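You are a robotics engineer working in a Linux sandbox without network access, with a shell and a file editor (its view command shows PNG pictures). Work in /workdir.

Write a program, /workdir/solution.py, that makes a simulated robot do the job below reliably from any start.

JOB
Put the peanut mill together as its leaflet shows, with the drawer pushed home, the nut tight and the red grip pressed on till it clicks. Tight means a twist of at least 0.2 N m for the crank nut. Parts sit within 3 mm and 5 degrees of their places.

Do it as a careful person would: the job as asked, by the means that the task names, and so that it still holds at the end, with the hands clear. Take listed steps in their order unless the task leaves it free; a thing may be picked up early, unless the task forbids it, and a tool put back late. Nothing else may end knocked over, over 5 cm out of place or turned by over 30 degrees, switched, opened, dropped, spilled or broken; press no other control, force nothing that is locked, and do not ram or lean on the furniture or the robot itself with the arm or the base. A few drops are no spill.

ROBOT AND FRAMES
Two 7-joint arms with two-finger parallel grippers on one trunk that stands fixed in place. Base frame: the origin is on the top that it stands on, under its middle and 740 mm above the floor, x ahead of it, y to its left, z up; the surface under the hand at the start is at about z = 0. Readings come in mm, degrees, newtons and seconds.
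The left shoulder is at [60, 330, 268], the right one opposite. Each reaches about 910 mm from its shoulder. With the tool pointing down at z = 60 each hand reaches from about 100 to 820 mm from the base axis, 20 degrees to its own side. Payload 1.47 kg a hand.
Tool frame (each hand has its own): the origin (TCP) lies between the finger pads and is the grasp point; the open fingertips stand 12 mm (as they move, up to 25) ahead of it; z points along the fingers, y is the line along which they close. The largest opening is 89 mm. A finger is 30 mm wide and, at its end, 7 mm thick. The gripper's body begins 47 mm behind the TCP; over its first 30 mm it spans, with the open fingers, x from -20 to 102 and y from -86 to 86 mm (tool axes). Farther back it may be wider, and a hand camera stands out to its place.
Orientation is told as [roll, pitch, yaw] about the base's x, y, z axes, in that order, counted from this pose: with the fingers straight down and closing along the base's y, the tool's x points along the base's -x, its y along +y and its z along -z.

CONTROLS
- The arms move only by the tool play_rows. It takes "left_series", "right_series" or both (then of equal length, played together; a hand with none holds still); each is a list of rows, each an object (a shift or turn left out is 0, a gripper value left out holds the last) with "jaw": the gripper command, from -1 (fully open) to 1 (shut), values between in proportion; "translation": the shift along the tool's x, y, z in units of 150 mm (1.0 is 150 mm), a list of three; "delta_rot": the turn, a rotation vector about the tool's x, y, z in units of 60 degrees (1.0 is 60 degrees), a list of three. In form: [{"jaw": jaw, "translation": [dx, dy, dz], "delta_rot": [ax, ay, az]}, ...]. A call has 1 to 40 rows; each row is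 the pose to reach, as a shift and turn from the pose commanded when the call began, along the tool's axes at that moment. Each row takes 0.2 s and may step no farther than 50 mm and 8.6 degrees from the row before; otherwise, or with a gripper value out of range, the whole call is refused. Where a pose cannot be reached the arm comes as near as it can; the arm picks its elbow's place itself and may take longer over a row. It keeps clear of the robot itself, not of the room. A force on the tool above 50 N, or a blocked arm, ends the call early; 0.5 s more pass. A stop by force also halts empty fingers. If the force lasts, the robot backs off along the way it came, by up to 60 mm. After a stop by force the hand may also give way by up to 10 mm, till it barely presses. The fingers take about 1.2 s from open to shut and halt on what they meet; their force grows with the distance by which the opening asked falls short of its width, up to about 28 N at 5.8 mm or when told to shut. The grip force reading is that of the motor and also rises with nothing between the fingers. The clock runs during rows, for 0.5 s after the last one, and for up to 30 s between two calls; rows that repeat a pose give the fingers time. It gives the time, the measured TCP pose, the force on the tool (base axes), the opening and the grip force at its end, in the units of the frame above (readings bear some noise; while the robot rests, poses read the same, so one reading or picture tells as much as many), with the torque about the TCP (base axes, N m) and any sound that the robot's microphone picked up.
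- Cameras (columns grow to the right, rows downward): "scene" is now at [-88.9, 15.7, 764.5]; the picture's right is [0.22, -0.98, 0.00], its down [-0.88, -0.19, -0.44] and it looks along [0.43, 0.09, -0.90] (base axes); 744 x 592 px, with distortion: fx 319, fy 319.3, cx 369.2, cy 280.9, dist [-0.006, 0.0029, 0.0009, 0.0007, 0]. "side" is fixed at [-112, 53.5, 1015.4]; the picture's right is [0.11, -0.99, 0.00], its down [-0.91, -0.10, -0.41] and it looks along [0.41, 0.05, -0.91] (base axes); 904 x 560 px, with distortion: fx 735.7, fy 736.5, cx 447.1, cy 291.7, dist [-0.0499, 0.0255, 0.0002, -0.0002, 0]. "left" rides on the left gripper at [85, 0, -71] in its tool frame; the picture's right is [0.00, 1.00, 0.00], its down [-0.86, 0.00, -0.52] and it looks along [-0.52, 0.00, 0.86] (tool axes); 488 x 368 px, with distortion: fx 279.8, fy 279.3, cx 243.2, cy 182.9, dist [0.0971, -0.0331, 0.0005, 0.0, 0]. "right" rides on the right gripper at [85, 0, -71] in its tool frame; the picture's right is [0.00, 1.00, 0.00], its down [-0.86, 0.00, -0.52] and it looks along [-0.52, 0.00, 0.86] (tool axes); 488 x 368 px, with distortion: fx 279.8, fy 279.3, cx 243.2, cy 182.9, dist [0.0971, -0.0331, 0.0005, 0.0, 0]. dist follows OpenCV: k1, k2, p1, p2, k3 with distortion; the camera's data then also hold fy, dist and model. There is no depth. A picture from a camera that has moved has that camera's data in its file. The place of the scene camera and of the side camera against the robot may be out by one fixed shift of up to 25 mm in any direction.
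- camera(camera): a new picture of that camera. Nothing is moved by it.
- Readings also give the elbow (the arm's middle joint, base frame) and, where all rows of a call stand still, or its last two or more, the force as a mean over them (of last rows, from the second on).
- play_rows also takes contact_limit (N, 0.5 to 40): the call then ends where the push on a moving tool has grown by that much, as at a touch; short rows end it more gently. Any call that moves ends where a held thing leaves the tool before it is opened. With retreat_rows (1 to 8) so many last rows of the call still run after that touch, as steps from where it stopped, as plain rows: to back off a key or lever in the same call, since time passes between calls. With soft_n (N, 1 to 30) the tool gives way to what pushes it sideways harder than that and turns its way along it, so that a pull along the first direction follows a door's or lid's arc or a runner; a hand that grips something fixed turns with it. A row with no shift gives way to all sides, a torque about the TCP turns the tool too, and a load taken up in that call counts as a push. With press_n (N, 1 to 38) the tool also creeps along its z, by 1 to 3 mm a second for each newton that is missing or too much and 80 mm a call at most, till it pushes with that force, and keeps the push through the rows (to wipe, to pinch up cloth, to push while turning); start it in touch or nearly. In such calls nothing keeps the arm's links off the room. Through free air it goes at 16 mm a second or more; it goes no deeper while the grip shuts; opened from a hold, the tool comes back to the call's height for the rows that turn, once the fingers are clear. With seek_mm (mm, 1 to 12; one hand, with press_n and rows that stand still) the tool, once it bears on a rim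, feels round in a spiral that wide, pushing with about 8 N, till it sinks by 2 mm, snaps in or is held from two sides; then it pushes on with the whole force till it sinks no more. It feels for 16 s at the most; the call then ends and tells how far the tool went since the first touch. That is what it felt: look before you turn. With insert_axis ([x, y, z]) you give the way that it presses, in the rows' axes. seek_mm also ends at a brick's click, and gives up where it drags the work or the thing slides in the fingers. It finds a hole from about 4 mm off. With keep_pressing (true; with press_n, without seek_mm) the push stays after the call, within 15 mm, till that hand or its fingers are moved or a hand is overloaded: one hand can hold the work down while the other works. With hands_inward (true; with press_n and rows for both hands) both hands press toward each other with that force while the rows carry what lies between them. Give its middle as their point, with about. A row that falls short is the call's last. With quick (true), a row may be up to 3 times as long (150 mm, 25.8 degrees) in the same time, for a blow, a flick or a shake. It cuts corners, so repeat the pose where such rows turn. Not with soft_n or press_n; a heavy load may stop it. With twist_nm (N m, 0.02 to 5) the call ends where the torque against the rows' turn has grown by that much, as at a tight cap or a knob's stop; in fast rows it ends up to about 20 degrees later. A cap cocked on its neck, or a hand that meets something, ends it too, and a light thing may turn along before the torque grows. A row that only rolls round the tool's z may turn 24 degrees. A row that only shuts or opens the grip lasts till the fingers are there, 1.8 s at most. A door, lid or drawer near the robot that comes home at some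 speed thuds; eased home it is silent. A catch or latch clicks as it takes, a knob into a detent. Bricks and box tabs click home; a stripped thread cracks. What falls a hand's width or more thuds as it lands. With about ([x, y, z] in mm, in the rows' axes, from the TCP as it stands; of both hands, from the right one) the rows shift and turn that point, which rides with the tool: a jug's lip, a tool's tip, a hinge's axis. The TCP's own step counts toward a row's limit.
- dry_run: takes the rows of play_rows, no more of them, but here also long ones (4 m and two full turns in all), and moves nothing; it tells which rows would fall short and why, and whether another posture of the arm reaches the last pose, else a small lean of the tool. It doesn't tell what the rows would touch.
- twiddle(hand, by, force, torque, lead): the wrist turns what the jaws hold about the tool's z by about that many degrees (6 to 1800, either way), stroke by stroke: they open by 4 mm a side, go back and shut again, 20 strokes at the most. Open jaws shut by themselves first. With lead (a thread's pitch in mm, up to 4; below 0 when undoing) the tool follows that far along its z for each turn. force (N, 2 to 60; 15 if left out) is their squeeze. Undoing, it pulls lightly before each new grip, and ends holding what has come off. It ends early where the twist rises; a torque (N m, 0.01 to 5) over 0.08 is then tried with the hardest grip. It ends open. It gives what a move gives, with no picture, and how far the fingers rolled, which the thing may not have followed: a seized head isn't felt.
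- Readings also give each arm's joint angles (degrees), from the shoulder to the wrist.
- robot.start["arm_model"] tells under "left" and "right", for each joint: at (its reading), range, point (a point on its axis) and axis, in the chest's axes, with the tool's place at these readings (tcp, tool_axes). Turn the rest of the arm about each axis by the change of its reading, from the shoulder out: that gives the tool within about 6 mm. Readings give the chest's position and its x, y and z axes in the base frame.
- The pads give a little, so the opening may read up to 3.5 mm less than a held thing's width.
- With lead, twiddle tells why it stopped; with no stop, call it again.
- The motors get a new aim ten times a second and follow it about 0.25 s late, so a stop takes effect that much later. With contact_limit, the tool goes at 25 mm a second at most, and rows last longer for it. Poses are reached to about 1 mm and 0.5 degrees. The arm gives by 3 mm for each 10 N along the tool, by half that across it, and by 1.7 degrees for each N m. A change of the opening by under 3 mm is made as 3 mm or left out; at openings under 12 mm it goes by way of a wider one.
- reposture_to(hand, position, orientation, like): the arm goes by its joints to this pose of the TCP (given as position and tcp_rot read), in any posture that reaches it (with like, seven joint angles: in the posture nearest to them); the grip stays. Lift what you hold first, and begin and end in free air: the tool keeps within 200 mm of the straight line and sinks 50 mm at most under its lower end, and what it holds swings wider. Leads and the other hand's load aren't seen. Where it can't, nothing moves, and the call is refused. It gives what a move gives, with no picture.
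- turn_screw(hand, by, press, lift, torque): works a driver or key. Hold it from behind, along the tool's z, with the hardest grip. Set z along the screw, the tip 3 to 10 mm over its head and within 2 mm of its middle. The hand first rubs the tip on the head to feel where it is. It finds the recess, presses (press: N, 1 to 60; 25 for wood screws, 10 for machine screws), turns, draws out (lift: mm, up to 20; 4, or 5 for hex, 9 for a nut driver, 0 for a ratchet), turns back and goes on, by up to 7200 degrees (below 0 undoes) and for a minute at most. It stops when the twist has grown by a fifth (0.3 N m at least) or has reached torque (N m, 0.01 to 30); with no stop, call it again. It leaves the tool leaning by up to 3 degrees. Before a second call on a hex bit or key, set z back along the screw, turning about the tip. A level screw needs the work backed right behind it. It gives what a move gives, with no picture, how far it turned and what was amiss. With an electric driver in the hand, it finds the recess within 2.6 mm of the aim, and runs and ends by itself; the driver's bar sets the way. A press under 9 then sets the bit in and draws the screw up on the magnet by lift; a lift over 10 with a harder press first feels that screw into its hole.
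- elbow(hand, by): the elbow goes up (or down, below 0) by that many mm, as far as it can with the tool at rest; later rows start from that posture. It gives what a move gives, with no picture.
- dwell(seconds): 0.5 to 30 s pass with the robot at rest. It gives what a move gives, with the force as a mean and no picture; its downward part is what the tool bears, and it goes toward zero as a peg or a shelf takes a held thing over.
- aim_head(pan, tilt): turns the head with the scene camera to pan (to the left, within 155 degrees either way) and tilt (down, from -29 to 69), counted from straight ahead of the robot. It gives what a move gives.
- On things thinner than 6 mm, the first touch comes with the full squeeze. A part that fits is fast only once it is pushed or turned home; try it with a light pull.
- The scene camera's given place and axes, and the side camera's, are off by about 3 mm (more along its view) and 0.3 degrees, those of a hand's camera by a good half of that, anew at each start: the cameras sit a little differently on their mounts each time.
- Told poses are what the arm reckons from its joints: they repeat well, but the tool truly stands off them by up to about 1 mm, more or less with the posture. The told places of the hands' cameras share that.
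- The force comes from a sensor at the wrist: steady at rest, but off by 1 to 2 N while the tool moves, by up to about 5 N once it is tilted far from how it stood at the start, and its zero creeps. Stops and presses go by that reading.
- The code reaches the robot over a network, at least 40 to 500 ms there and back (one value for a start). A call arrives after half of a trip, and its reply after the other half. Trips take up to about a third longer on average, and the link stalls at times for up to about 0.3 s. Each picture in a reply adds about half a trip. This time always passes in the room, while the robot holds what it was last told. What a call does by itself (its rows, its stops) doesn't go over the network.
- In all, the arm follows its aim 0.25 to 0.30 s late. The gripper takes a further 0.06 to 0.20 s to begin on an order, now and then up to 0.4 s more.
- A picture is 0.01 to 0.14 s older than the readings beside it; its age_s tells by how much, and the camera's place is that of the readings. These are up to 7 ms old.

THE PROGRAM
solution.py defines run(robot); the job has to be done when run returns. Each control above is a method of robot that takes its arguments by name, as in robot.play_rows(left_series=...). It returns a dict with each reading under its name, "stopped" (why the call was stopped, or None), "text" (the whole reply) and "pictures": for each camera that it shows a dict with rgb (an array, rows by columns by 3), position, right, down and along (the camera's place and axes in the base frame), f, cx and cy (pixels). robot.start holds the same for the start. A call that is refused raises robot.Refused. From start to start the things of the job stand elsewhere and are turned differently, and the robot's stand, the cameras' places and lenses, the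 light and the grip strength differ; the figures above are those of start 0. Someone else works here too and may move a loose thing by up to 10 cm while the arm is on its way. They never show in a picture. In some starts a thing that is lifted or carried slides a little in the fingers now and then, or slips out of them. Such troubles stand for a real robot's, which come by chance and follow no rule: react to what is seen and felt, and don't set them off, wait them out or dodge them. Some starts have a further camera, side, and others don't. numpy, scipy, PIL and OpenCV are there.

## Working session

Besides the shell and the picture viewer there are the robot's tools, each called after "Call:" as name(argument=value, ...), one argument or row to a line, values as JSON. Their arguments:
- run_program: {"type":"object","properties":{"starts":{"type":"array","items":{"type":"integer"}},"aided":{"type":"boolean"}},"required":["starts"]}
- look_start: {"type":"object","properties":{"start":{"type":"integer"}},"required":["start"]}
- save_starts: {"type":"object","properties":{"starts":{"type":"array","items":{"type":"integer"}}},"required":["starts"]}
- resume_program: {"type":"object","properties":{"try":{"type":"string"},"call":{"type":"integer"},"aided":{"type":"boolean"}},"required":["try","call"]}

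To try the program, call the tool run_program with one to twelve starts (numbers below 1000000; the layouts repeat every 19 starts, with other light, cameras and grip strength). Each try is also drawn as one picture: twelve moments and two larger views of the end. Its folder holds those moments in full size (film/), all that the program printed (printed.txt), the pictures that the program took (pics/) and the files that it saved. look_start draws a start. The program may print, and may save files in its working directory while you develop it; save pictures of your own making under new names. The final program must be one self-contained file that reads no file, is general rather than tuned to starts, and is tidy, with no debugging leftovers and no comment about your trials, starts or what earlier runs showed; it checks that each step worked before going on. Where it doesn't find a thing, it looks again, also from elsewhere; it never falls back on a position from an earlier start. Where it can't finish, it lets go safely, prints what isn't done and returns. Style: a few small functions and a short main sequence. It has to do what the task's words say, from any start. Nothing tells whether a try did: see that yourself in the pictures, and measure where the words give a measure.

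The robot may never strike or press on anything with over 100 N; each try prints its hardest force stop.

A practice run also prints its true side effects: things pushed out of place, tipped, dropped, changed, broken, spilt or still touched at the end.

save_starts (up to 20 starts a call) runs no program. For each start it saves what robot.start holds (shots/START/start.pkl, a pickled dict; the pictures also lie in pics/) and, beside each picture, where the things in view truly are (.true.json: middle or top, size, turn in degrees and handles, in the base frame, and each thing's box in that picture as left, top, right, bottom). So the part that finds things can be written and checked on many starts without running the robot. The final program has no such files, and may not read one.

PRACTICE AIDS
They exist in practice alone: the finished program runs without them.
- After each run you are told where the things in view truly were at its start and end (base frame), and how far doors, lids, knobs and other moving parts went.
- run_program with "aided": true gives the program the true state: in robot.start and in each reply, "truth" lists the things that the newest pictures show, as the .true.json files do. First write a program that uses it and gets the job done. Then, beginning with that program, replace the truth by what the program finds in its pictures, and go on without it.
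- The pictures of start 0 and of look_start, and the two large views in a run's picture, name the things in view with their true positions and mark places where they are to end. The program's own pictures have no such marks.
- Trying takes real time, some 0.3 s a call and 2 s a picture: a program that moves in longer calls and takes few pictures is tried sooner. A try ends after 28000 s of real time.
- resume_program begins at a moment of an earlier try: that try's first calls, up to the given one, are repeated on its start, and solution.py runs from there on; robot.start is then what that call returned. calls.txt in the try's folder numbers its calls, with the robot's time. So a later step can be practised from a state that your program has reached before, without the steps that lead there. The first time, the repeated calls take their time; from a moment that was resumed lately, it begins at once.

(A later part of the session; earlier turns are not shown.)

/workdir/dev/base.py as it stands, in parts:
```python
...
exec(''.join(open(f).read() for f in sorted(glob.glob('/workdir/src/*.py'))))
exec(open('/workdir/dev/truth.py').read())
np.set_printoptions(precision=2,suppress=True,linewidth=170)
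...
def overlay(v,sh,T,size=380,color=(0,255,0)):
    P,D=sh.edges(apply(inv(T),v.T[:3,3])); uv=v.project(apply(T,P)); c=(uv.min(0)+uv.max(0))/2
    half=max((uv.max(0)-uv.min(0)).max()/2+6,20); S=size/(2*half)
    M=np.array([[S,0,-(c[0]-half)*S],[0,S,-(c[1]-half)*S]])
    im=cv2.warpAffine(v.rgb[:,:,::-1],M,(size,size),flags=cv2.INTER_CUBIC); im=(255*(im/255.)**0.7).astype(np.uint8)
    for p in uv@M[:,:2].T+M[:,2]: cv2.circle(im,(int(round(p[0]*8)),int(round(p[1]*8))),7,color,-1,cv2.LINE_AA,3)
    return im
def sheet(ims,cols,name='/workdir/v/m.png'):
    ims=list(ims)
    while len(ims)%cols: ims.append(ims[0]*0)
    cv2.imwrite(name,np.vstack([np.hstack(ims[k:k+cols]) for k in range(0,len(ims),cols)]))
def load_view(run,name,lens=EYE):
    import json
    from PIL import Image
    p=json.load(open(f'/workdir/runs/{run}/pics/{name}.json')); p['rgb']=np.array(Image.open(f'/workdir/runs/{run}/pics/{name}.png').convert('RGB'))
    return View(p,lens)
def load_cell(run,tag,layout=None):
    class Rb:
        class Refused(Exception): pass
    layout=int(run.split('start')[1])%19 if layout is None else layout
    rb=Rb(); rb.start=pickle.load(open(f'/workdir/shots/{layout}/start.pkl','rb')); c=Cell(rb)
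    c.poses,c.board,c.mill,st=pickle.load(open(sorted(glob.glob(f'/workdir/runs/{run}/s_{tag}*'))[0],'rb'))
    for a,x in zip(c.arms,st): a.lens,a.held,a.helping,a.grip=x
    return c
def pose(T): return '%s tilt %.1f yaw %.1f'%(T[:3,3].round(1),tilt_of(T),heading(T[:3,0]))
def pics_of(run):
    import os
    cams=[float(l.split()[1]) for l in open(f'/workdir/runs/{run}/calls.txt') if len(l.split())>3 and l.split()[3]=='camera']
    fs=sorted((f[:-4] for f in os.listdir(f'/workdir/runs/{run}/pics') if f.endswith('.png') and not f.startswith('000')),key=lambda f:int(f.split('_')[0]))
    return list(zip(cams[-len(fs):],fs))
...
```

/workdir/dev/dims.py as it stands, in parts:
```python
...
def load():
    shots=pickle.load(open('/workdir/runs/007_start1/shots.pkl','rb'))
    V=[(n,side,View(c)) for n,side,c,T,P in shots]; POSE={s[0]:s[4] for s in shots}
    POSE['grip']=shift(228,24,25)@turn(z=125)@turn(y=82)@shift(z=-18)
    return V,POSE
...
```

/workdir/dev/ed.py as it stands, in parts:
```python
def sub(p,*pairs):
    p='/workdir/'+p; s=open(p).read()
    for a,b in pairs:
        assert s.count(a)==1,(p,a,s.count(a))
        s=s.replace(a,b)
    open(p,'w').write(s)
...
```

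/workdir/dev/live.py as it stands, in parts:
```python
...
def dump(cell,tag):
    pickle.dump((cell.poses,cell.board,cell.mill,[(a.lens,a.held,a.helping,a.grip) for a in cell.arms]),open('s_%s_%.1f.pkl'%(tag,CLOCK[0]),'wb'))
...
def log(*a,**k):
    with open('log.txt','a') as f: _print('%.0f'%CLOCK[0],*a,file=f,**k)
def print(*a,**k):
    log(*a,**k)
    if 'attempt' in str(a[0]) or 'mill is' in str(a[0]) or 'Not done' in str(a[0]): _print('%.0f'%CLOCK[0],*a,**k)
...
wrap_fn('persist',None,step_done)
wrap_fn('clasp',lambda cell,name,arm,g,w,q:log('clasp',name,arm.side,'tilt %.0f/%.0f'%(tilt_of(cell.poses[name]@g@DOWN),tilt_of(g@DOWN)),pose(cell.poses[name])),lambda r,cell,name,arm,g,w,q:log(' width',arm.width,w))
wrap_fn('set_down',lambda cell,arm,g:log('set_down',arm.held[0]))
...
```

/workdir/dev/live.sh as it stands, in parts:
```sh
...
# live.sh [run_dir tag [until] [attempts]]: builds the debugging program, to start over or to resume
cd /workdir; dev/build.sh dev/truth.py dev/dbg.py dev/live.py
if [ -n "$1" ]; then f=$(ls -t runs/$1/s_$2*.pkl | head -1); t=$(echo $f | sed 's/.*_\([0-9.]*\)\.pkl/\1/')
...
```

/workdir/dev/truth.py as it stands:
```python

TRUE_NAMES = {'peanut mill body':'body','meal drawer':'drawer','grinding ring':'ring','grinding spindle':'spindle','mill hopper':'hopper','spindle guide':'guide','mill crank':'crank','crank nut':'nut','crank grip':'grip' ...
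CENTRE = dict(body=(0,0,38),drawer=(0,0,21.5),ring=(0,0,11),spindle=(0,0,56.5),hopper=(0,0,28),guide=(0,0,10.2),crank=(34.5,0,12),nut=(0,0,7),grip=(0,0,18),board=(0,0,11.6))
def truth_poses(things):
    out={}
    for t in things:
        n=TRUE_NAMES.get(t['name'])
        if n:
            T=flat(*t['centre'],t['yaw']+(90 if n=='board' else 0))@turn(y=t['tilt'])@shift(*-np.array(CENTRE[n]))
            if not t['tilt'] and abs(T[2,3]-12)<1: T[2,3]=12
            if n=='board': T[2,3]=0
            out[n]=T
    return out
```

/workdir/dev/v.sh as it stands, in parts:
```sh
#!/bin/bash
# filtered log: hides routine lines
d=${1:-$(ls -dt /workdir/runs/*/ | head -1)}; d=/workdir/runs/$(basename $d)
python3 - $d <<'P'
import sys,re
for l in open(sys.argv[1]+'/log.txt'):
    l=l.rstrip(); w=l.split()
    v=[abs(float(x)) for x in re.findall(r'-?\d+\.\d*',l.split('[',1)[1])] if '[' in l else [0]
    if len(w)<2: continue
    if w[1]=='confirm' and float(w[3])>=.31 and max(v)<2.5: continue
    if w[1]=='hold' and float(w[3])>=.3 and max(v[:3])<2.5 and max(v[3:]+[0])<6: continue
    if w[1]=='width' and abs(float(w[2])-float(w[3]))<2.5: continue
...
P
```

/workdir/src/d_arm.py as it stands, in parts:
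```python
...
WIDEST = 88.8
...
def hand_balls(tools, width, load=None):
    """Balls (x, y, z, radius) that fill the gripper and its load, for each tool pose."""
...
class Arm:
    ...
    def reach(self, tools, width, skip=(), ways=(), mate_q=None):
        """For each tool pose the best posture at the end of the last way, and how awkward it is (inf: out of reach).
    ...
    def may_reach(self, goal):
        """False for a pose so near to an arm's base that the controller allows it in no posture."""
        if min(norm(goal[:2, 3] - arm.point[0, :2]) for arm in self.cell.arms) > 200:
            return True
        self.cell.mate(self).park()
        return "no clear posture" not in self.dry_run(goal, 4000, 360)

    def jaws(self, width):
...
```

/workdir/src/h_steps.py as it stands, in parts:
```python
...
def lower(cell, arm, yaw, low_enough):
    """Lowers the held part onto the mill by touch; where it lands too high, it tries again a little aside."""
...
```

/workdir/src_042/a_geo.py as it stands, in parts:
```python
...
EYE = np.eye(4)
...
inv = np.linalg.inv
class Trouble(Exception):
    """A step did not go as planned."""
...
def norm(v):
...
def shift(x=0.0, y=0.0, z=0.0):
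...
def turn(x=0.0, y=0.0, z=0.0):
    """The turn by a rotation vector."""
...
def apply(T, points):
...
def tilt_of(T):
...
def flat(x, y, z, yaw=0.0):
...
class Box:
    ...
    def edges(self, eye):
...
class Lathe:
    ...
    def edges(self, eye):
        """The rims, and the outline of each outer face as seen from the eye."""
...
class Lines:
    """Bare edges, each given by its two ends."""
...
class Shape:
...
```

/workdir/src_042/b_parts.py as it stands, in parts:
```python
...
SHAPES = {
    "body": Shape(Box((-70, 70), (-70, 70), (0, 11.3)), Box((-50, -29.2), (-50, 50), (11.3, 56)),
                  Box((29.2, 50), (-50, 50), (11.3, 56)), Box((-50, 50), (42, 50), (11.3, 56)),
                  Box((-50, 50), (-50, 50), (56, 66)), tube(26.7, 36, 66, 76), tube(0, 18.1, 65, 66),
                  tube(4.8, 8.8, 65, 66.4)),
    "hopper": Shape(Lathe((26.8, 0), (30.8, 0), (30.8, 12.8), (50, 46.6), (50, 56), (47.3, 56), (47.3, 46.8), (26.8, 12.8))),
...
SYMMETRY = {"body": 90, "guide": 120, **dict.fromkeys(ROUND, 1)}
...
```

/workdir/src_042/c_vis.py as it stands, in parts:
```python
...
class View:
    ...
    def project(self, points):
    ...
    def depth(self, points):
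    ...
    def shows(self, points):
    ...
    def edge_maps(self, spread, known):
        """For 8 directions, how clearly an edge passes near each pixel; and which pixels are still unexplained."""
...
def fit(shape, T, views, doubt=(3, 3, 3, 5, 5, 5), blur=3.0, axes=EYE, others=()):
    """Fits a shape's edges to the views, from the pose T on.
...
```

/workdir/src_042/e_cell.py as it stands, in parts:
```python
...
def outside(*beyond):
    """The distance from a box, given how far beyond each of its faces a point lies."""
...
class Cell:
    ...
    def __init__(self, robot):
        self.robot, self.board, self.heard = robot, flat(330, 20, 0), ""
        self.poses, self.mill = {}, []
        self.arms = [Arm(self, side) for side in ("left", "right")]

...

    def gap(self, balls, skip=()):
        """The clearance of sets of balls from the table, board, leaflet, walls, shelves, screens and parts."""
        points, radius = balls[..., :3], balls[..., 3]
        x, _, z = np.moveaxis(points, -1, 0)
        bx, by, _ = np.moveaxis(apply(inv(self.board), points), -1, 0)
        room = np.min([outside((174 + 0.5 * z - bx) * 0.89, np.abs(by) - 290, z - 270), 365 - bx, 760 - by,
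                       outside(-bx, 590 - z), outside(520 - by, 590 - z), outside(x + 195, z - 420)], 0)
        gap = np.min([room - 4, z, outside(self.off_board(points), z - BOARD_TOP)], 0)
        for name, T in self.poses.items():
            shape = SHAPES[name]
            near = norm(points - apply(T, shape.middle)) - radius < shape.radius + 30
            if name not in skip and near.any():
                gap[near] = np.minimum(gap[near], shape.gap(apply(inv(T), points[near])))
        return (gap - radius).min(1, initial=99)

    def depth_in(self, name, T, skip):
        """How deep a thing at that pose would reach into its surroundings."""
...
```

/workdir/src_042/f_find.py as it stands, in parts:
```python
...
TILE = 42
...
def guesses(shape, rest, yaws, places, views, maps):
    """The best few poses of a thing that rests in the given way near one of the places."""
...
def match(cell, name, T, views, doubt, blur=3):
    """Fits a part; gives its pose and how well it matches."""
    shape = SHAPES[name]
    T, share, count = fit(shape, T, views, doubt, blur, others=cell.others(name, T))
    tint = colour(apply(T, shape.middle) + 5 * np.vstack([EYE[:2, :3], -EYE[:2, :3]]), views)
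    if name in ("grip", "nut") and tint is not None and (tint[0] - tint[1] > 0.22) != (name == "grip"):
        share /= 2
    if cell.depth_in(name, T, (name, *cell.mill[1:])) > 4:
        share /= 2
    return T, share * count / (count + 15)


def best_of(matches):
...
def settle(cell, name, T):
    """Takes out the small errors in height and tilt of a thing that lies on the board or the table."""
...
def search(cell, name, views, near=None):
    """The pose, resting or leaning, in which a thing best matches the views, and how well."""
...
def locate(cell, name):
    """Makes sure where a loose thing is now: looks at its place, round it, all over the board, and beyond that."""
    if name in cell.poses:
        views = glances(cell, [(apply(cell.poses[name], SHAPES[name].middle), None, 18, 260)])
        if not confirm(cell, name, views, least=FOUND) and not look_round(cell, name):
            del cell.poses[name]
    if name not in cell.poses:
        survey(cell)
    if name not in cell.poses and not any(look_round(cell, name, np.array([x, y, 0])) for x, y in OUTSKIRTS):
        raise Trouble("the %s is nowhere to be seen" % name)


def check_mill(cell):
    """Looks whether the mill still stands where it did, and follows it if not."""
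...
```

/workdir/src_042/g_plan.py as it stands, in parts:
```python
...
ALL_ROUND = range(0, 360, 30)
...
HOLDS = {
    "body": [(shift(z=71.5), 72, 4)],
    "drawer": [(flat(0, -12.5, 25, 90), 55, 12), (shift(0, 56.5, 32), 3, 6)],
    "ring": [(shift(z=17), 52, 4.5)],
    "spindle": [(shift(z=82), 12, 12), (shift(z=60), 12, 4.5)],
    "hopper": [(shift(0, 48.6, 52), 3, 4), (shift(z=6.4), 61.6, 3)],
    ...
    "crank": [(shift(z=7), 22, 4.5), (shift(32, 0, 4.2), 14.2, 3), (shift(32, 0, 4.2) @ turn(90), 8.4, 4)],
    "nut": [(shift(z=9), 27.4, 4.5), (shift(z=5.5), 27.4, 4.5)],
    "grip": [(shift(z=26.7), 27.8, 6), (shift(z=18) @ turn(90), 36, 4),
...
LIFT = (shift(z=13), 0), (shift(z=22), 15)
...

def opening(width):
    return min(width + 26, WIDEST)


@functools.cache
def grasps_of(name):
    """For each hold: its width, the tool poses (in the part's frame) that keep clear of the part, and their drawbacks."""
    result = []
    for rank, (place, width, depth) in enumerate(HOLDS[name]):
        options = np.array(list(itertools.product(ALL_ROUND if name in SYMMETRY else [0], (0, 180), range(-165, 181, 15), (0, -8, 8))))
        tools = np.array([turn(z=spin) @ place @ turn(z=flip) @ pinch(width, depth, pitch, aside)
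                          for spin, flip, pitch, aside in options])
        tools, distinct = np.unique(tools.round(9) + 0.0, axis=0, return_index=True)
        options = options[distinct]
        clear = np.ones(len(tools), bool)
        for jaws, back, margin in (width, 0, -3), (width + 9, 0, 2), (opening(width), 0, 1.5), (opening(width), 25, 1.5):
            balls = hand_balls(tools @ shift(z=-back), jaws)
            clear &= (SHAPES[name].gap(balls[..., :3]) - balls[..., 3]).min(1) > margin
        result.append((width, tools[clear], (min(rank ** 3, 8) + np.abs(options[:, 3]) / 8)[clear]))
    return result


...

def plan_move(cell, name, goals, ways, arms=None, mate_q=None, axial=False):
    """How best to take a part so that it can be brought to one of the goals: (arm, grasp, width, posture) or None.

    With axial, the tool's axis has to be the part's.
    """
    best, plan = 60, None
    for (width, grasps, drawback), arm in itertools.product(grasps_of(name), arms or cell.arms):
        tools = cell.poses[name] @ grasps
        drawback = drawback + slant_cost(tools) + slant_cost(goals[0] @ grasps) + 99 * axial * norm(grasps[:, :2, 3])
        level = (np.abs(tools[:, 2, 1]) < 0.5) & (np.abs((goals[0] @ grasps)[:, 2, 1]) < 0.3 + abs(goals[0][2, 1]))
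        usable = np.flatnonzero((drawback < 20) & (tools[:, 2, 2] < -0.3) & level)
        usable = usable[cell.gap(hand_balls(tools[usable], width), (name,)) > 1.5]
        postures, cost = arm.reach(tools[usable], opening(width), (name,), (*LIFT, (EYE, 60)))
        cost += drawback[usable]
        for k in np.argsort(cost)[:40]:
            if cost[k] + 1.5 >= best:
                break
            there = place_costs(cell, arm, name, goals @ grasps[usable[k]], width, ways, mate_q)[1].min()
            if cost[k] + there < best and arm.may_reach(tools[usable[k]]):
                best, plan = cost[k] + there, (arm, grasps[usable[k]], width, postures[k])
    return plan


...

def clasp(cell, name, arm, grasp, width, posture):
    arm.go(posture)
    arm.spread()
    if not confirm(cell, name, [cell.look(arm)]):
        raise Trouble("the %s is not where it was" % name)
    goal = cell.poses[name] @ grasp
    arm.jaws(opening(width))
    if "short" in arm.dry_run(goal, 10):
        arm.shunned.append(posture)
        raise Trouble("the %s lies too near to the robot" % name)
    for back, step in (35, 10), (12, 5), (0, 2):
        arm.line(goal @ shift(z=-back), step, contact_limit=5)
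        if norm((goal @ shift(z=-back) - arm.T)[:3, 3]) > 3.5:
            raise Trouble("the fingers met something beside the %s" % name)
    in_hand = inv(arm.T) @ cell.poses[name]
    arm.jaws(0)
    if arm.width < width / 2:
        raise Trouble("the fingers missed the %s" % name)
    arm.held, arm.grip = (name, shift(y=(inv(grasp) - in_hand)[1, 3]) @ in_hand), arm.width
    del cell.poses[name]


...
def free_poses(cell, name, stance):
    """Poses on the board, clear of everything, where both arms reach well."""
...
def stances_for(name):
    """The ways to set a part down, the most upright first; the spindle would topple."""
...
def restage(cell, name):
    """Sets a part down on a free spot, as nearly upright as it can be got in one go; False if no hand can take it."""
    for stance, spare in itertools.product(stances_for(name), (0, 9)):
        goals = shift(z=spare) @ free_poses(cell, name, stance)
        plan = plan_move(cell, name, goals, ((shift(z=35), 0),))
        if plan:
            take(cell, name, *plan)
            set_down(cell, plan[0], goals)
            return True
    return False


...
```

```bash
cd /workdir; dev/v.sh 042_start90 | sed -n '14,60p' | cut -c1-150; echo; dev/v.sh 042_start84 | sed -n '12,50p' | cut -c1-150
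```

```text
324 SLIP reposture_to hopper [402.48 -6.4 202.84] tilt 0.4 yaw -15.4
324 hopper, attempt 1: the hopper slipped out
330 confirm body 0.50 [ 0.3 3. -0. ]
331 confirm hopper 0.13 [ 1.1 -2.3 -0.2]
331 look_round hopper
350 search hopper 0.15
350 -> False False
421 search hopper 0.14
421 look_round hopper
476 search hopper 0.18
476 -> False False
476 look_round hopper [600 380 0]
518 search hopper 0.05
518 -> False False
518 look_round hopper [ 600 -380 0]
541 search hopper 0.07
541 -> False False
541 look_round hopper [370 600 0]
563 search hopper 0.02
563 -> False False
563 look_round hopper [ 370 -520 0]
584 search hopper 0.07
584 -> False False
584 look_round hopper [ 20 130 0]
611 search hopper 0.15
611 -> False False
611 look_round hopper [ 20 -130 0]
642 search hopper 0.12
642 -> False False
642 look_round hopper [610 620 0]
656 STOPPED [-25. -20. 0. 145. 0. 55. 120.] [-34. 11. 0. 115. 7. 47. 141.] [-29. 6. -3. 121. 7. 47. 139.] stopped (left hand): the arm was blocked (fo
656 STOP left reposture_to stopped (left hand): the arm was blocked (forearm on something outside); the commanded pose is now the measured one
670 search hopper 0.03
670 -> False False
670 look_round hopper [130 620 0]
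688 search hopper 0.04
688 -> False False
688 hopper, attempt 2: the hopper is nowhere to be seen
702 confirm body 0.49 [-0.7 -3.1 -0. ]
757 search hopper 0.13
757 look_round hopper
811 search hopper 0.17
811 -> False False
811 look_round hopper [600 380 0]
854 search hopper 0.05
854 -> False False
854 look_round hopper [ 600 -380 0]

266 clasp ring right tilt 0/0 [145.26 160.74 0. ] tilt 0.0 yaw 0.0
300 touch ring h 66.4 miss [-0.3 0.1 6.4] F [ 0.3 -0.1 -1.5]
303 sunk h 65.9 [-0.7 -0.4 3.3]
313 confirm spindle 0.30 [-0.5 0.9 -0.1]
313 clasp spindle left tilt 7/90 [ 475. -161.21 29.03] tilt 96.9 yaw -130.1
338 SLIP reposture_to spindle [ 424.39 -126.47 110.29] tilt 85.1 yaw 104.1
338 spindle, attempt 1: the spindle slipped out
345 confirm body 0.23 [ 0.5 -0.6 -0. ]
345 look_round body
362 -> True [412.81 -30.76 12. ] tilt 0.0 yaw -11.1
370 confirm spindle 0.04 [-1.3 1.8 0. ]
370 look_round spindle
394 search spindle 0.11
394 -> False False
450 search spindle 0.12
450 look_round spindle
502 search spindle 0.10
502 -> False False
502 look_round spindle [600 380 0]
536 search spindle 0.12
536 -> False False
536 look_round spindle [ 600 -380 0]
558 search spindle 0.10
558 -> False False
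558 look_round spindle [370 600 0]
578 search spindle 0.06
578 -> False False
578 look_round spindle [ 370 -520 0]
597 search spindle 0.18
597 -> False False
597 look_round spindle [ 20 130 0]
617 search spindle 0.16
617 -> False False
617 look_round spindle [ 20 -130 0]
645 search spindle 0.19
645 -> False False
645 look_round spindle [610 620 0]
674 search spindle 0.06
674 -> False False
```

```bash
cd /workdir; grep -n "\-> True\|clasp hopper" runs/042_start90/log.txt | head; cd dev; python - <<'E'
from ed import *
sub('src/e_cell.py',
('''        """The clearance of sets of balls from the table, board, leaflet, walls, shelves, screens and parts."""''',
'''        """The clearance of sets of balls from the table, the board, the parts and the "room": leaflet, walls, shelves, screens."""'''),
('''        gap = np.min([room - 4, z, outside(''','''        gap = np.min([room - 4 + 1e3 * ("room" in skip), z, outside('''))
sub('src/f_find.py',
('''    if cell.depth_in(name, T, (name, *cell.mill[1:])) > 4:
''','''    if cell.depth_in(name, T, (name, "room", *cell.mill[1:])) > 4 or cell.from_bases(apply(T, shape.middle)) < 70:
'''))
sub('src/e_cell.py',
('''    def gap(self, balls, skip=()):''','''    def from_bases(self, point):
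        return min(norm(point[:2] - arm.point[0, :2]) for arm in self.arms)

    def gap(self, balls, skip=()):'''))
sub('src/d_arm.py',
('''        if min(norm(goal[:2, 3] - arm.point[0, :2]) for arm in self.cell.arms) > 200:''','''        if self.cell.from_bases(goal[:3, 3]) > 200:'''))
E
cat > /tmp/c.py <<'E'
import sys; sys.path.insert(0,'/workdir/dev')
from base import *
ims=[]
for run,name,fs,near in (('042_start90','hopper',['205_left','208_left','214_right'],(402,-6,50)),('042_start84','spindle',['223_right','229_left','236_right'],(424,-126,20))):
    c=load_cell(run,'trouble'); c.arms[0].held=c.arms[1].held=None; c.poses.pop(name,None)
    V=[load_view(run,f,c.arms['right' in f].lens) for f in fs]
    t=time.time(); T,s=search(c,name,V,np.array(near)); print(name,pose(T),apply(T,SHAPES[name].middle),s,time.time()-t, apply(inv(c.board),apply(T,SHAPES[name].middle)))
    for v in V:
        im=(255*(v.rgb[:,:,::-1]/255)**.7).astype(np.uint8).copy()
        P,D=SHAPES[name].edges(apply(inv(T),v.T[:3,3]))
        for p in v.project(apply(T,P))[::2]: cv2.circle(im,(int(p[0]),int(p[1])),0,(0,255,0),-1)
        ims.append(im)
sheet(ims,3)
E
ls /workdir/runs/042_start90/s_tr* /workdir/runs/042_start84/s_tr*; python /tmp/c.py
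```

```text
68:304 clasp hopper left tilt 0/0 [467.57 303.78  12.  ] tilt 0.0 yaw -0.5
351:2798  -> True [ 75.65 325.15  57.56] tilt 178.2 yaw -180.0
/workdir/runs/042_start84/s_trouble_1009.2.pkl
/workdir/runs/042_start84/s_trouble_1326.1.pkl
/workdir/runs/042_start84/s_trouble_1642.8.pkl
/workdir/runs/042_start84/s_trouble_1956.0.pkl
/workdir/runs/042_start84/s_trouble_2270.6.pkl
/workdir/runs/042_start84/s_trouble_234.7.pkl
/workdir/runs/042_start84/s_trouble_2584.0.pkl
/workdir/runs/042_start84/s_trouble_2886.1.pkl
/workdir/runs/042_start84/s_trouble_338.2.pkl
/workdir/runs/042_start84/s_trouble_693.4.pkl
/workdir/runs/042_start90/s_trouble_1025.4.pkl
/workdir/runs/042_start90/s_trouble_1362.2.pkl
/workdir/runs/042_start90/s_trouble_1688.5.pkl
/workdir/runs/042_start90/s_trouble_2026.5.pkl
/workdir/runs/042_start90/s_trouble_2363.1.pkl
/workdir/runs/042_start90/s_trouble_2688.4.pkl
/workdir/runs/042_start90/s_trouble_2797.8.pkl
/workdir/runs/042_start90/s_trouble_323.6.pkl
/workdir/runs/042_start90/s_trouble_687.6.pkl
hopper [488.7  17.   42.2] tilt 70.3 yaw 3.2 [514.85  20.15  51.66] 0.3063881084516554 17.356269121170044 [161.64  17.39  51.66]
spindle [ 540.4 -181.    28.5] tilt 97.0 yaw -91.2 [ 541.57 -124.95   21.58] 0.20481640411601143 7.65647554397583 [ 173.95 -131.38   21.58]
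```

View /workdir/v/m.png

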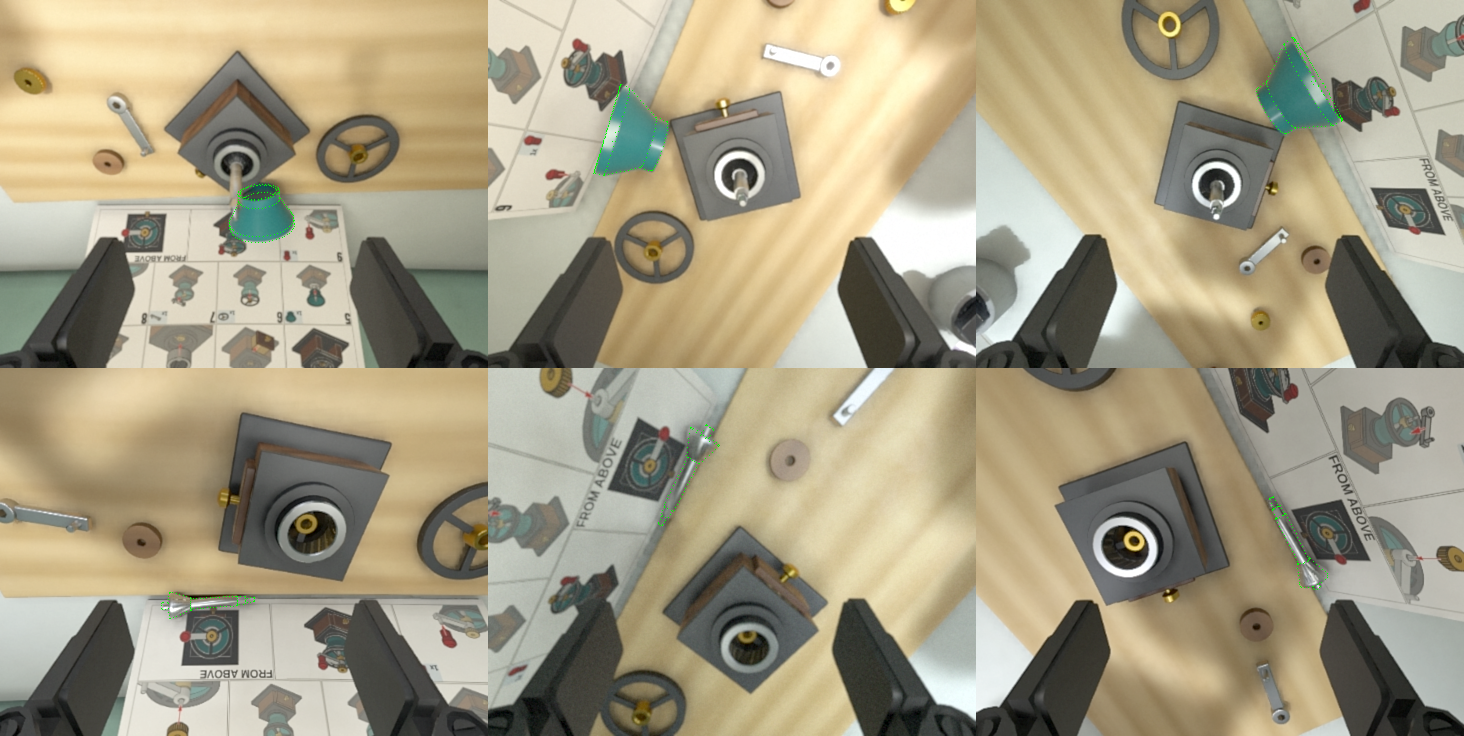

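```bash
cd /workdir; python - <<'E'
import json,glob
for s in (0,8,14):
    d=json.load(open(glob.glob(f'shots/{s}/pics/*scene.true.json')[0]))
    for t in (d if isinstance(d,list) else d.get('things',d)):
        if 'leaf' in str(t).lower() or 'board' in str(t.get('name','')).lower(): print(s,str(t)[:500])
E
ls runs/042_start84/pics | head -40 | tr '\n' ' '
```

```text
0 {'name': 'peanut mill board', 'centre': [351.0, 65.0, 12.0], 'size': [760.0, 340.0, 23.0], 'yaw': -91.0, 'tilt': 0, 'foot_top_z': [0.0, 23.0], 'box': [238, 189, 535, 353]}
0 {'name': 'peanut mill leaflet', 'centre': [643.0, 82.0, 133.0], 'size': [420.0, 193.0, 265.0], 'yaw': -90.0, 'tilt': 0, 'foot_top_z': [0.0, 265.0], 'box': [329, 86, 501, 216]}
8 {'name': 'peanut mill board', 'centre': [366.0, 5.0, 12.0], 'size': [760.0, 340.0, 23.0], 'yaw': -90.0, 'tilt': 0, 'foot_top_z': [0.0, 23.0], 'box': [225, 219, 521, 336]}
8 {'name': 'new year tray board', 'centre': [560.0, -153.0, 626.0], 'size': [760.0, 340.0, 12.0], 'yaw': -90.0, 'tilt': 0, 'foot_top_z': [620.0, 632.0], 'box': [347, -34, 767, -17]}
8 {'name': 'peanut mill leaflet', 'centre': [642.0, 0.0, 133.0], 'size': [420.0, 193.0, 265.0], 'yaw': -90.0, 'tilt': 0, 'foot_top_z': [0.0, 265.0], 'box': [308, 111, 464, 224]}
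14 {'name': 'peanut mill board', 'centre': [353.0, -4.0, 12.0], 'size': [760.0, 340.0, 23.0], 'yaw': -88.0, 'tilt': 0, 'foot_top_z': [0.0, 23.0], 'box': [185, 217, 538, 374]}
14 {'name': 'new year tray board', 'centre': [560.0, -153.0, 626.0], 'size': [760.0, 340.0, 12.0], 'yaw': -90.0, 'tilt': 0, 'foot_top_z': [620.0, 632.0]}
000_left.json 000_left.png 000_right.json 000_right.png 000_scene.json 000_scene.png 000_side.json 000_side.png 007_left.json 007_left.png 010_left.json 010_left.png 012_left.json 012_left.png 015_left.json 015_left.png 017_left.json 017_left.png 019_left.json 019_left.png 026_right.json 026_right.png 028_right.json 028_right.png 031_right.json 031_right.png 033_right.json 033_right.png 035_right.json 035_right.png 038_right.json 038_right.png 047_left.json 047_left.png 055_right.json 055_right.png 058_right.json 058_right.png 065_left.json 065_left.png 
```

```bash
cd /workdir; cat > /tmp/d.py <<'E'
import sys,json; sys.path.insert(0,'/workdir/dev')
from base import *
ims=[]
LEAF=Shape(Lines([((0,-210,0),(0,210,0)),((0,-210,0),(0,-210,250)),((0,210,0),(0,210,250))]))
for run in ['042_start84','042_start90','042_start81','042_start82','042_start83','042_start85']:
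    c=load_cell(run,'body'); fs=[f for t,f in pics_of(run)[:12]]
    V=[load_view(run,f,c.arms['right' in f].lens) for f in fs]
    lay=int(run.split('start')[1])%19
    d=json.load(open(glob.glob(f'shots/{lay}/pics/*scene.true.json')[0])); d=d if isinstance(d,list) else d['things']
    t=[t for t in d if t['name']=='peanut mill leaflet'][0]
    F=flat(t['centre'][0],t['centre'][1],0,t['yaw']+90)@shift(-96)
    res=[fit(LEAF,F@turn(y=a),V,(5,5,1,.1,4,1),4) for a in (24,28,32,36,40)]
    T,s,n=best_of(res)
    print(run,[round(r[1],2) for r in res],pose(inv(F)@T),'board frame',pose(inv(c.board)@T))
    v=max(V,key=lambda v:v.shows(apply(T,LEAF.points)).sum())
    im=(255*(v.rgb[:,:,::-1]/255)**.7).astype(np.uint8).copy()
    for p in v.project(apply(T,LEAF.points))[::4]: cv2.circle(im,(int(p[0]),int(p[1])),0,(0,0,255),-1)
    ims.append(im)
sheet(ims,3)
E
python /tmp/d.py
```

```text
042_start84 [np.float64(0.43), np.float64(0.43), np.float64(0.37), np.float64(0.29), np.float64(0.24)] [0.9 0.9 1.9] tilt 28.4 yaw 0.1 board frame [179.5  -5.3   1.9] tilt 28.4 yaw 0.0Traceback (most recent call last):
  File "/tmp/d.py", line 10, in <module>
    t=[t for t in d if t['name']=='peanut mill leaflet'][0]
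      ~~~~~~~~~~~~~~~~~~~~~~~~~~~~~~~~~~~~~~~~~~~~~~~~~~^^^
IndexError: list index out of range
```

View /workdir/v/m.png

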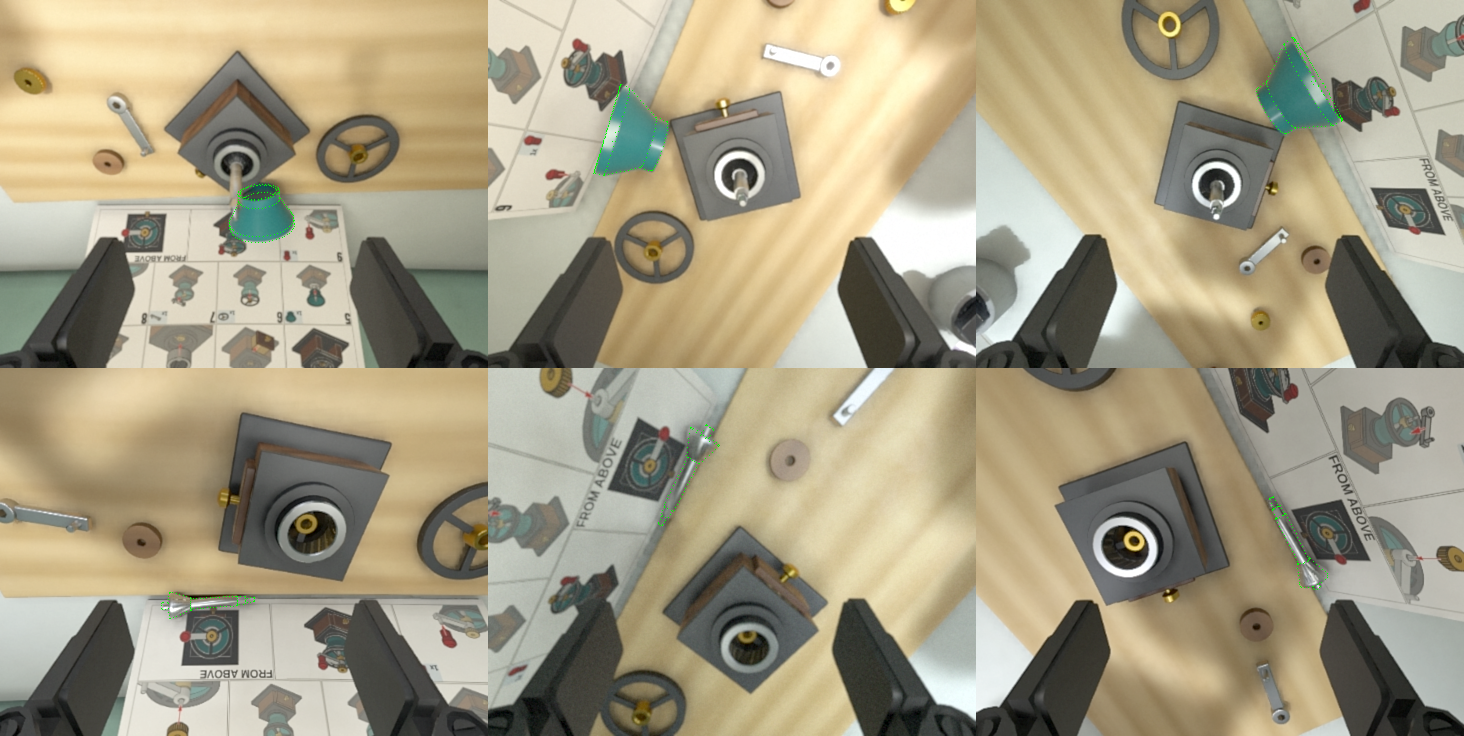

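```bash
cd /workdir; cat > /tmp/d.py <<'E'
import sys,json; sys.path.insert(0,'/workdir/dev')
from base import *
import re
LEAF=Shape(Lines([apply(turn(y=28),ends) for ends in (((0,-210,2),(0,210,2)),((0,-210,2),(0,-210,250)),((0,210,2),(0,210,250)))]))
for d in sorted(glob.glob('runs/04[12]_*')):
    run=d[5:]
    c=load_cell(run,'body'); fs=[f for t,f in pics_of(run)[:12]]
    V=[load_view(run,f,c.arms['right' in f].lens) for f in fs]
    lay=int(run.split('start')[1])%19; tt=None
    for f in glob.glob(f'shots/{lay}/pics/*.true.json'):
        d=json.load(open(f)); d=d if isinstance(d,list) else d['things']
        for t in d:
            if t['name']=='peanut mill leaflet': tt=t
    F=flat(tt['centre'][0],tt['centre'][1],0,tt['yaw']+90)@shift(-96) if tt else EYE
    t0=time.time()
    places=apply(c.board,[(190,y,0) for y in range(-63,64,TILE)])
    starts=guesses(LEAF,EYE,np.linspace(-4,4,9),places,V,[v.edge_maps(3,[]) for v in V])
    res=[fit(LEAF,T,V,(8,8,.01,.01,.01,1),4) for T in starts]
    T,s,n=best_of(res)
    print(run,lay,[round(float(r[1]),2) for r in res],pose(inv(F)@T),'board frame',pose(inv(c.board)@T),round(time.time()-t0,1))
E
python /tmp/d.py
```

```text
041_start76 0 [0.04, 0.14, 0.11, 0.04, 0.1] [-24.8   4.1   0. ] tilt 0.0 yaw -1.3 board frame [171.8  23.4  -0. ] tilt 0.0 yaw -0.3 0.7
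041_start77 1 [0.09, 0.04, 0.1, 0.07, 0.09] [ -43.8 -112.3    0. ] tilt 0.0 yaw -3.4 board frame [169.4 -72.7  -0. ] tilt 0.0 yaw -0.1 0.7
041_start78 2 [0.2, 0.04, 0.17, 0.1, 0.05] [-7.9 -3.4  0. ] tilt 0.0 yaw -0.2 board frame [168.8 -17.4   0. ] tilt 0.0 yaw -0.1 0.6
041_start80 4 [0.46, 0.34, 0.17, 0.27, 0.24] [-1.5  0.2 -0. ] tilt 0.0 yaw -0.2 board frame [177.  56.   0.] tilt 0.0 yaw -0.2 0.7
042_start81 5 [0.3, 0.13, 0.1, 0.05, 0.09] [ 2.9 -0.1  0. ] tilt 0.0 yaw -0.0 board frame [201.8 -27.4  -0. ] tilt 0.0 yaw -2.3 0.6
042_start82 6 [0.09, 0.1, 0.15, 0.15, 0.04] [530.1  17.    0. ] tilt 0.0 yaw -0.6 board frame [169.3  15.9   0. ] tilt 0.0 yaw -0.1 0.7
042_start83 7 [0.55, 0.31, 0.12, 0.16, 0.31] [-2.  -0.1 -0. ] tilt 0.0 yaw 0.0 board frame [182.2   4.3  -0. ] tilt 0.0 yaw -0.3 0.6
042_start84 8 [0.1, 0.19, 0.3, 0.11, 0.21] [3.4 5.3 0. ] tilt 0.0 yaw 1.0 board frame [182.  -1.  -0.] tilt 0.0 yaw 0.9 0.6
042_start85 9 [0.39, 0.2, 0.16, 0.05, 0.19] [-1.7  0.9  0. ] tilt 0.0 yaw 0.0 board frame [175.   -0.1   0. ] tilt 0.0 yaw -0.2 0.6
042_start86 10 [0.41, 0.28, 0.27, 0.18, 0.18] [-1.6  0.6  0. ] tilt 0.0 yaw 0.0 board frame [174.1   0.1   0. ] tilt 0.0 yaw 0.0 0.7
042_start87 11 [0.51, 0.26, 0.09, 0.01, 0.06] [-1.2  0.4  0. ] tilt 0.0 yaw 0.0 board frame [175.9  -1.7   0. ] tilt 0.0 yaw -0.3 0.7
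042_start88 12 [0.41, 0.05, 0.04, 0.22, 0.18] [-1.5  0.8  0. ] tilt 0.0 yaw -0.4 board frame [174.4   1.1   0. ] tilt 0.0 yaw -0.1 0.6
042_start89 13 [0.08, 0.13, 0.12, 0.05, 0.06] [-13.   -3.2   0. ] tilt 0.0 yaw 1.1 board frame [168.7  -2.6   0. ] tilt 0.0 yaw 0.2 0.6
042_start90 14 [0.13, 0.16, 0.12, 0.26, 0.09] [549.5 -45.2  -0. ] tilt 0.0 yaw 0.6 board frame [193.9 -49.4   0. ] tilt 0.0 yaw -1.6 0.7
042_start91 15 [0.33, 0.18, 0.09, 0.32, 0.08] [-3.1  1.2  0. ] tilt 0.0 yaw -0.6 board frame [173.2   0.4   0. ] tilt 0.0 yaw -0.5 0.6
042_start92 16 [0.29, 0.2, 0.07, 0.29, 0.16] [ 2.8  2.2 -0. ] tilt 0.0 yaw 0.1 board frame [185.6 -19.5  -0. ] tilt 0.0 yaw -0.6 0.7
```

```bash
cd /workdir; cat > /tmp/c.py <<'E'
import sys; sys.path.insert(0,'/workdir/dev')
from base import *
ims=[]
run,name,fs,near=('042_start84','spindle',['223_right','229_left','236_right'],(424,-126,20))
c=load_cell(run,'trouble'); c.arms[0].held=c.arms[1].held=None; c.poses.pop(name,None)
V=[load_view(run,f,c.arms['right' in f].lens) for f in fs]
T,s=search(c,name,V,np.array(near)); print(pose(T),s)
for k in range(3):
    T,s=match(c,name,T,V,(3,3,3,4,4,4),2); print(pose(T),s,fit(SHAPES[name],T,V,(1,1,1,1,1,1),1)[1:],c.depth_in(name,T,(name,'room')))
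for v in V:
    T2,s=match(c,name,T,[v],(2,2,1,1,1,2),2); print(s); ims.append(overlay(v,SHAPES[name],T,450))
sheet(ims,3)
pickle.dump(T,open('/tmp/T84.pkl','wb'))
for t,f in pics_of(run):
    if t>330:
        v=load_view(run,f,c.arms['right' in f].lens)
        if v.shows(apply(T,SHAPES[name].hull)).mean()>.9 and t<700: print(t,f,round(float(v.depth(T[:3,3]))),round(match(c,name,T,[v],(2,2,1,1,1,2),2)[1],2),end='; ')
E
python /tmp/c.py
```

```text
[ 540.4 -181.    28.5] tilt 97.0 yaw -91.2 0.20481640411601143
[ 539.8 -181.4   27.6] tilt 97.1 yaw -91.2 0.20688325732971835 (np.float64(0.20750300463995383), np.float64(470.1317511146939)) 0.6561175197671858
[ 539.6 -181.5   26.5] tilt 96.3 yaw -91.2 0.20105516803802007 (np.float64(0.20905819674663037), np.float64(467.8929126270083)) 1.685107567480415
[ 539.6 -181.5   25.3] tilt 95.6 yaw -91.1 0.2067225390550929 (np.float64(0.20926848919567848), np.float64(469.0808978674781)) 2.7272642188144296
0.19322370648721096
0.19498539509339907
0.19134279630333617
336.1 202_left 140 0.04; 344.8 209_left 308 0.14; 348.7 211_left 383 0.14; 361.6 218_right 343 0.2; 369.6 221_right 269 0.19; 373.8 223_right 344 0.19; 384.6 229_left 274 0.19; 394.2 236_right 321 0.19; 445.6 264_right 281 0.21; 489.6 275_left 298 0.18; 493.1 277_left 285 0.2; 502.5 282_right 312 0.24; 
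```

View /workdir/v/m.png

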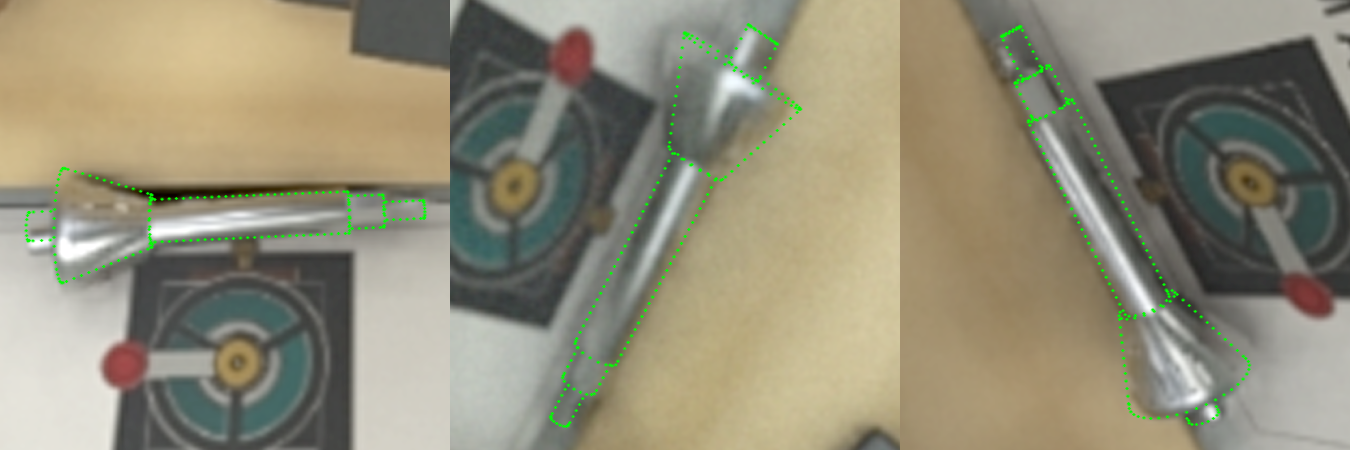

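```bash
cd /workdir/dev; python - <<'E'
from ed import *
sub('src/e_cell.py',
('''        """The clearance of sets of balls from the table, the board, the parts and the "room": leaflet, walls, shelves, screens."""''',
'''        """The clearance of sets of balls from the table, the board, the parts and the room.

        The room is the leaflet, walls, shelves and screens. Skipping "margin" leaves out the margin kept from the leaflet.
        """'''),
('''        room = np.min([outside((174 + 0.5 * z - bx) * 0.89,''','''        foot = 174 + ("margin" in skip) * np.where(z < 45, 16, 6)
        room = np.min([outside((foot + 0.5 * z - bx) * 0.89,'''),
('''        self.poses, self.mill = {}, []
''','''        self.poses, self.mill, self.benefit = {}, [], dict.fromkeys(SHAPES, 1.0)
'''))
sub('src/f_find.py',
('''    if cell.depth_in(name, T, (name, "room", *cell.mill[1:])) > 4 or cell.from_bases(apply(T, shape.middle)) < 70:
        share /= 2
    return T, share * count / (count + 15)
''','''    skip = name, *cell.mill[1:]
    if (cell.depth_in(name, T, (*skip, "room")) > 4 or cell.depth_in(name, T, skip) > 40
            or cell.from_bases(apply(T, shape.middle)) < 70):
        share /= 2
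    return T, cell.benefit[name] * share * count / (count + 15)
'''),
('''        raise Trouble("the %s is nowhere to be seen" % name)


def check_mill''','''        cell.benefit[name] = min(1.7, 1.3 * cell.benefit[name])
        raise Trouble("the %s is nowhere to be seen" % name)


def check_mill'''),
('''    """Makes sure where a loose thing is now: looks at its place, round it, all over the board, and beyond that."""''',
'''    """Makes sure where a loose thing is now: looks at its place, round it, all over the board, and beyond that.

    After a search in vain, a fainter match will do.
    """'''))
sub('src/g_plan.py',
('''    "ring": [(shift(z=17), 52, 4.5)],''','''    "ring": [(shift(z=17), 52, 4.5), (shift(20, 0, 11) @ turn(90), 22, 4.5)],'''),
('''(shift(z=5.5), 27.4, 4.5)],''','''(shift(z=5.5), 27.4, 4.5), (shift(z=7.1) @ turn(90), 14.2, 2)],'''),
('''def opening(width):
    return min(width + 26, WIDEST)
''','''def opening(width, tight=False):
    return min(width + (10 if tight else 26), WIDEST)
'''),
('''def grasps_of(name):''','''def grasps_of(name, tight=False):'''),
('''    result = []
    for rank, (place, width, depth) in enumerate(HOLDS[name]):
        options = np.array(list(itertools.product(ALL_ROUND if name in SYMMETRY else [0], (0, 180), range(-165, 181, 15), (0, -8, 8))))
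''','''    result, spins = [], range(0, 360 if name in SYMMETRY else 1, 10 if tight else 30)
    for rank, (place, width, depth) in enumerate(HOLDS[name]):
        options = np.array(list(itertools.product(spins, (0, 180), range(-165, 181, 15), (0, -8, 8))))
'''),
('''(opening(width), 0, 1.5), (opening(width), 25, 1.5):''','''*[(opening(width, tight), back, 1.5) for back in (0, 25)]:'''),
('''def plan_move(cell, name, goals, ways, arms=None, mate_q=None, axial=False):
    """How best to take a part so that it can be brought to one of the goals: (arm, grasp, width, posture) or None.

    With axial, the tool's axis has to be the part's.
    """
    best, plan = 60, None
    for (width, grasps, drawback), arm in itertools.product(grasps_of(name), arms or cell.arms):''',
'''def plan_move(cell, name, goals, ways, arms=None, mate_q=None, axial=False, tight=False):
    """How best to take a part so that it can be brought to one of the goals: (arm, grasp, width, opening, posture) or None.

    With axial, the tool's axis has to be the part's. With tight, the fingers open less and may brush the leaflet.
    """
    best, plan, skip = 60, None, (name, "margin") if tight else (name,)
    for (width, grasps, drawback), arm in itertools.product(grasps_of(name, tight), arms or cell.arms):'''),
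('''        usable = usable[cell.gap(hand_balls(tools[usable], width), (name,)) > 1.5]
        postures, cost = arm.reach(tools[usable], opening(width), (name,), (*LIFT, (EYE, 60)))''',
'''        usable = usable[cell.gap(hand_balls(tools[usable], width), skip) > 1.5]
        postures, cost = arm.reach(tools[usable], opening(width, tight), skip, (*LIFT, (EYE, 60)))'''),
('''(arm, grasps[usable[k]], width, postures[k])''','''(arm, grasps[usable[k]], width, opening(width, tight), postures[k])'''),
('''def clasp(cell, name, arm, grasp, width, posture):''','''def clasp(cell, name, arm, grasp, width, jaws, posture):'''),
('''    arm.jaws(opening(width))
''','''    arm.jaws(jaws)
'''),
('''    for stance, spare in itertools.product(stances_for(name), (0, 9)):
        goals = shift(z=spare) @ free_poses(cell, name, stance)
        plan = plan_move(cell, name, goals, ((shift(z=35), 0),))
''','''    for tight, stance, spare in itertools.product((False, True), stances_for(name), (0, 9)):
        goals = shift(z=spare) @ free_poses(cell, name, stance)
        plan = plan_move(cell, name, goals, ((shift(z=35), 0),), tight=tight)
'''))
sub('dev/live.py',('lambda cell,name,arm,g,w,q:','lambda cell,name,arm,g,w,j,q:'),('lambda r,cell,name,arm,g,w,q:log(\' width\',arm.width,w)','lambda r,cell,name,arm,g,w,j,q:log(\' width\',arm.width,w,j)'))
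E
grep -n "clasp\|plan\[" mock.py mock2.py | head; cat > /tmp/e.py <<'E'
import sys; sys.path.insert(0,'/workdir/dev')
from base import *
for run,name,fs,near in (('042_start90','hopper',['205_left','208_left','214_right'],(402,-6,50)),('042_start84','spindle',['223_right','229_left','236_right'],(424,-126,20))):
    c=load_cell(run,'trouble_3'); c.arms[0].held=c.arms[1].held=None; c.poses.pop(name,None)
    V=[load_view(run,f,c.arms['right' in f].lens) for f in fs]
    T,s=search(c,name,V,np.array(near)); c.poses[name]=settle(c,name,T); print(pose(c.poses[name]),s)
    for tight,stance,spare in itertools.product((False,True),stances_for(name),(0,9)):
        t=time.time(); p=plan_move(c,name,shift(z=spare)@free_poses(c,name,stance),((shift(z=35),0),),tight=tight)
        print(name,tight,round(tilt_of(stance)),spare,p and (p[0].side,p[2:4],(c.poses[name]@p[1])[:3].round(2).tolist()),round(time.time()-t,1))
E
python /tmp/e.py
```

```text
mock.py:42:_take=base.clasp
mock.py:45:base.clasp=take
[488.7  17.   41. ] tilt 70.3 yaw 3.3 0.30710120102213395
hopper False 0 0 None 0.3
hopper False 0 9 None 0.1
hopper False 68 0 ('left', (61.6, 87.6), [[0.99, 0.11, 0.08, 485.27], [0.11, -0.99, -0.01, 17.0], [0.08, 0.02, -1.0, 59.87]]) 0.4
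hopper False 68 9 ('left', (61.6, 87.6), [[0.99, 0.11, 0.08, 485.27], [0.11, -0.99, -0.01, 17.0], [0.08, 0.02, -1.0, 59.87]]) 0.4
hopper False 180 0 None 0.1
hopper False 180 9 None 0.1
hopper True 0 0 None 0.9
hopper True 0 9 None 0.3
hopper True 68 0 ('left', (61.6, 71.6), [[0.99, 0.11, 0.08, 485.27], [0.11, -0.99, -0.01, 17.0], [0.08, 0.02, -1.0, 59.87]]) 0.6
hopper True 68 9 ('left', (61.6, 71.6), [[0.99, 0.11, 0.08, 485.27], [0.11, -0.99, -0.01, 17.0], [0.08, 0.02, -1.0, 59.87]]) 0.6
hopper True 180 0 None 0.3
hopper True 180 9 None 0.3
[ 540.4 -181.    28.3] tilt 97.0 yaw -91.2 0.20481640411601143
spindle False 97 0 None 0.2
spindle False 97 9 None 0.0
spindle True 97 0 None 0.4
spindle True 97 9 None 0.0
```

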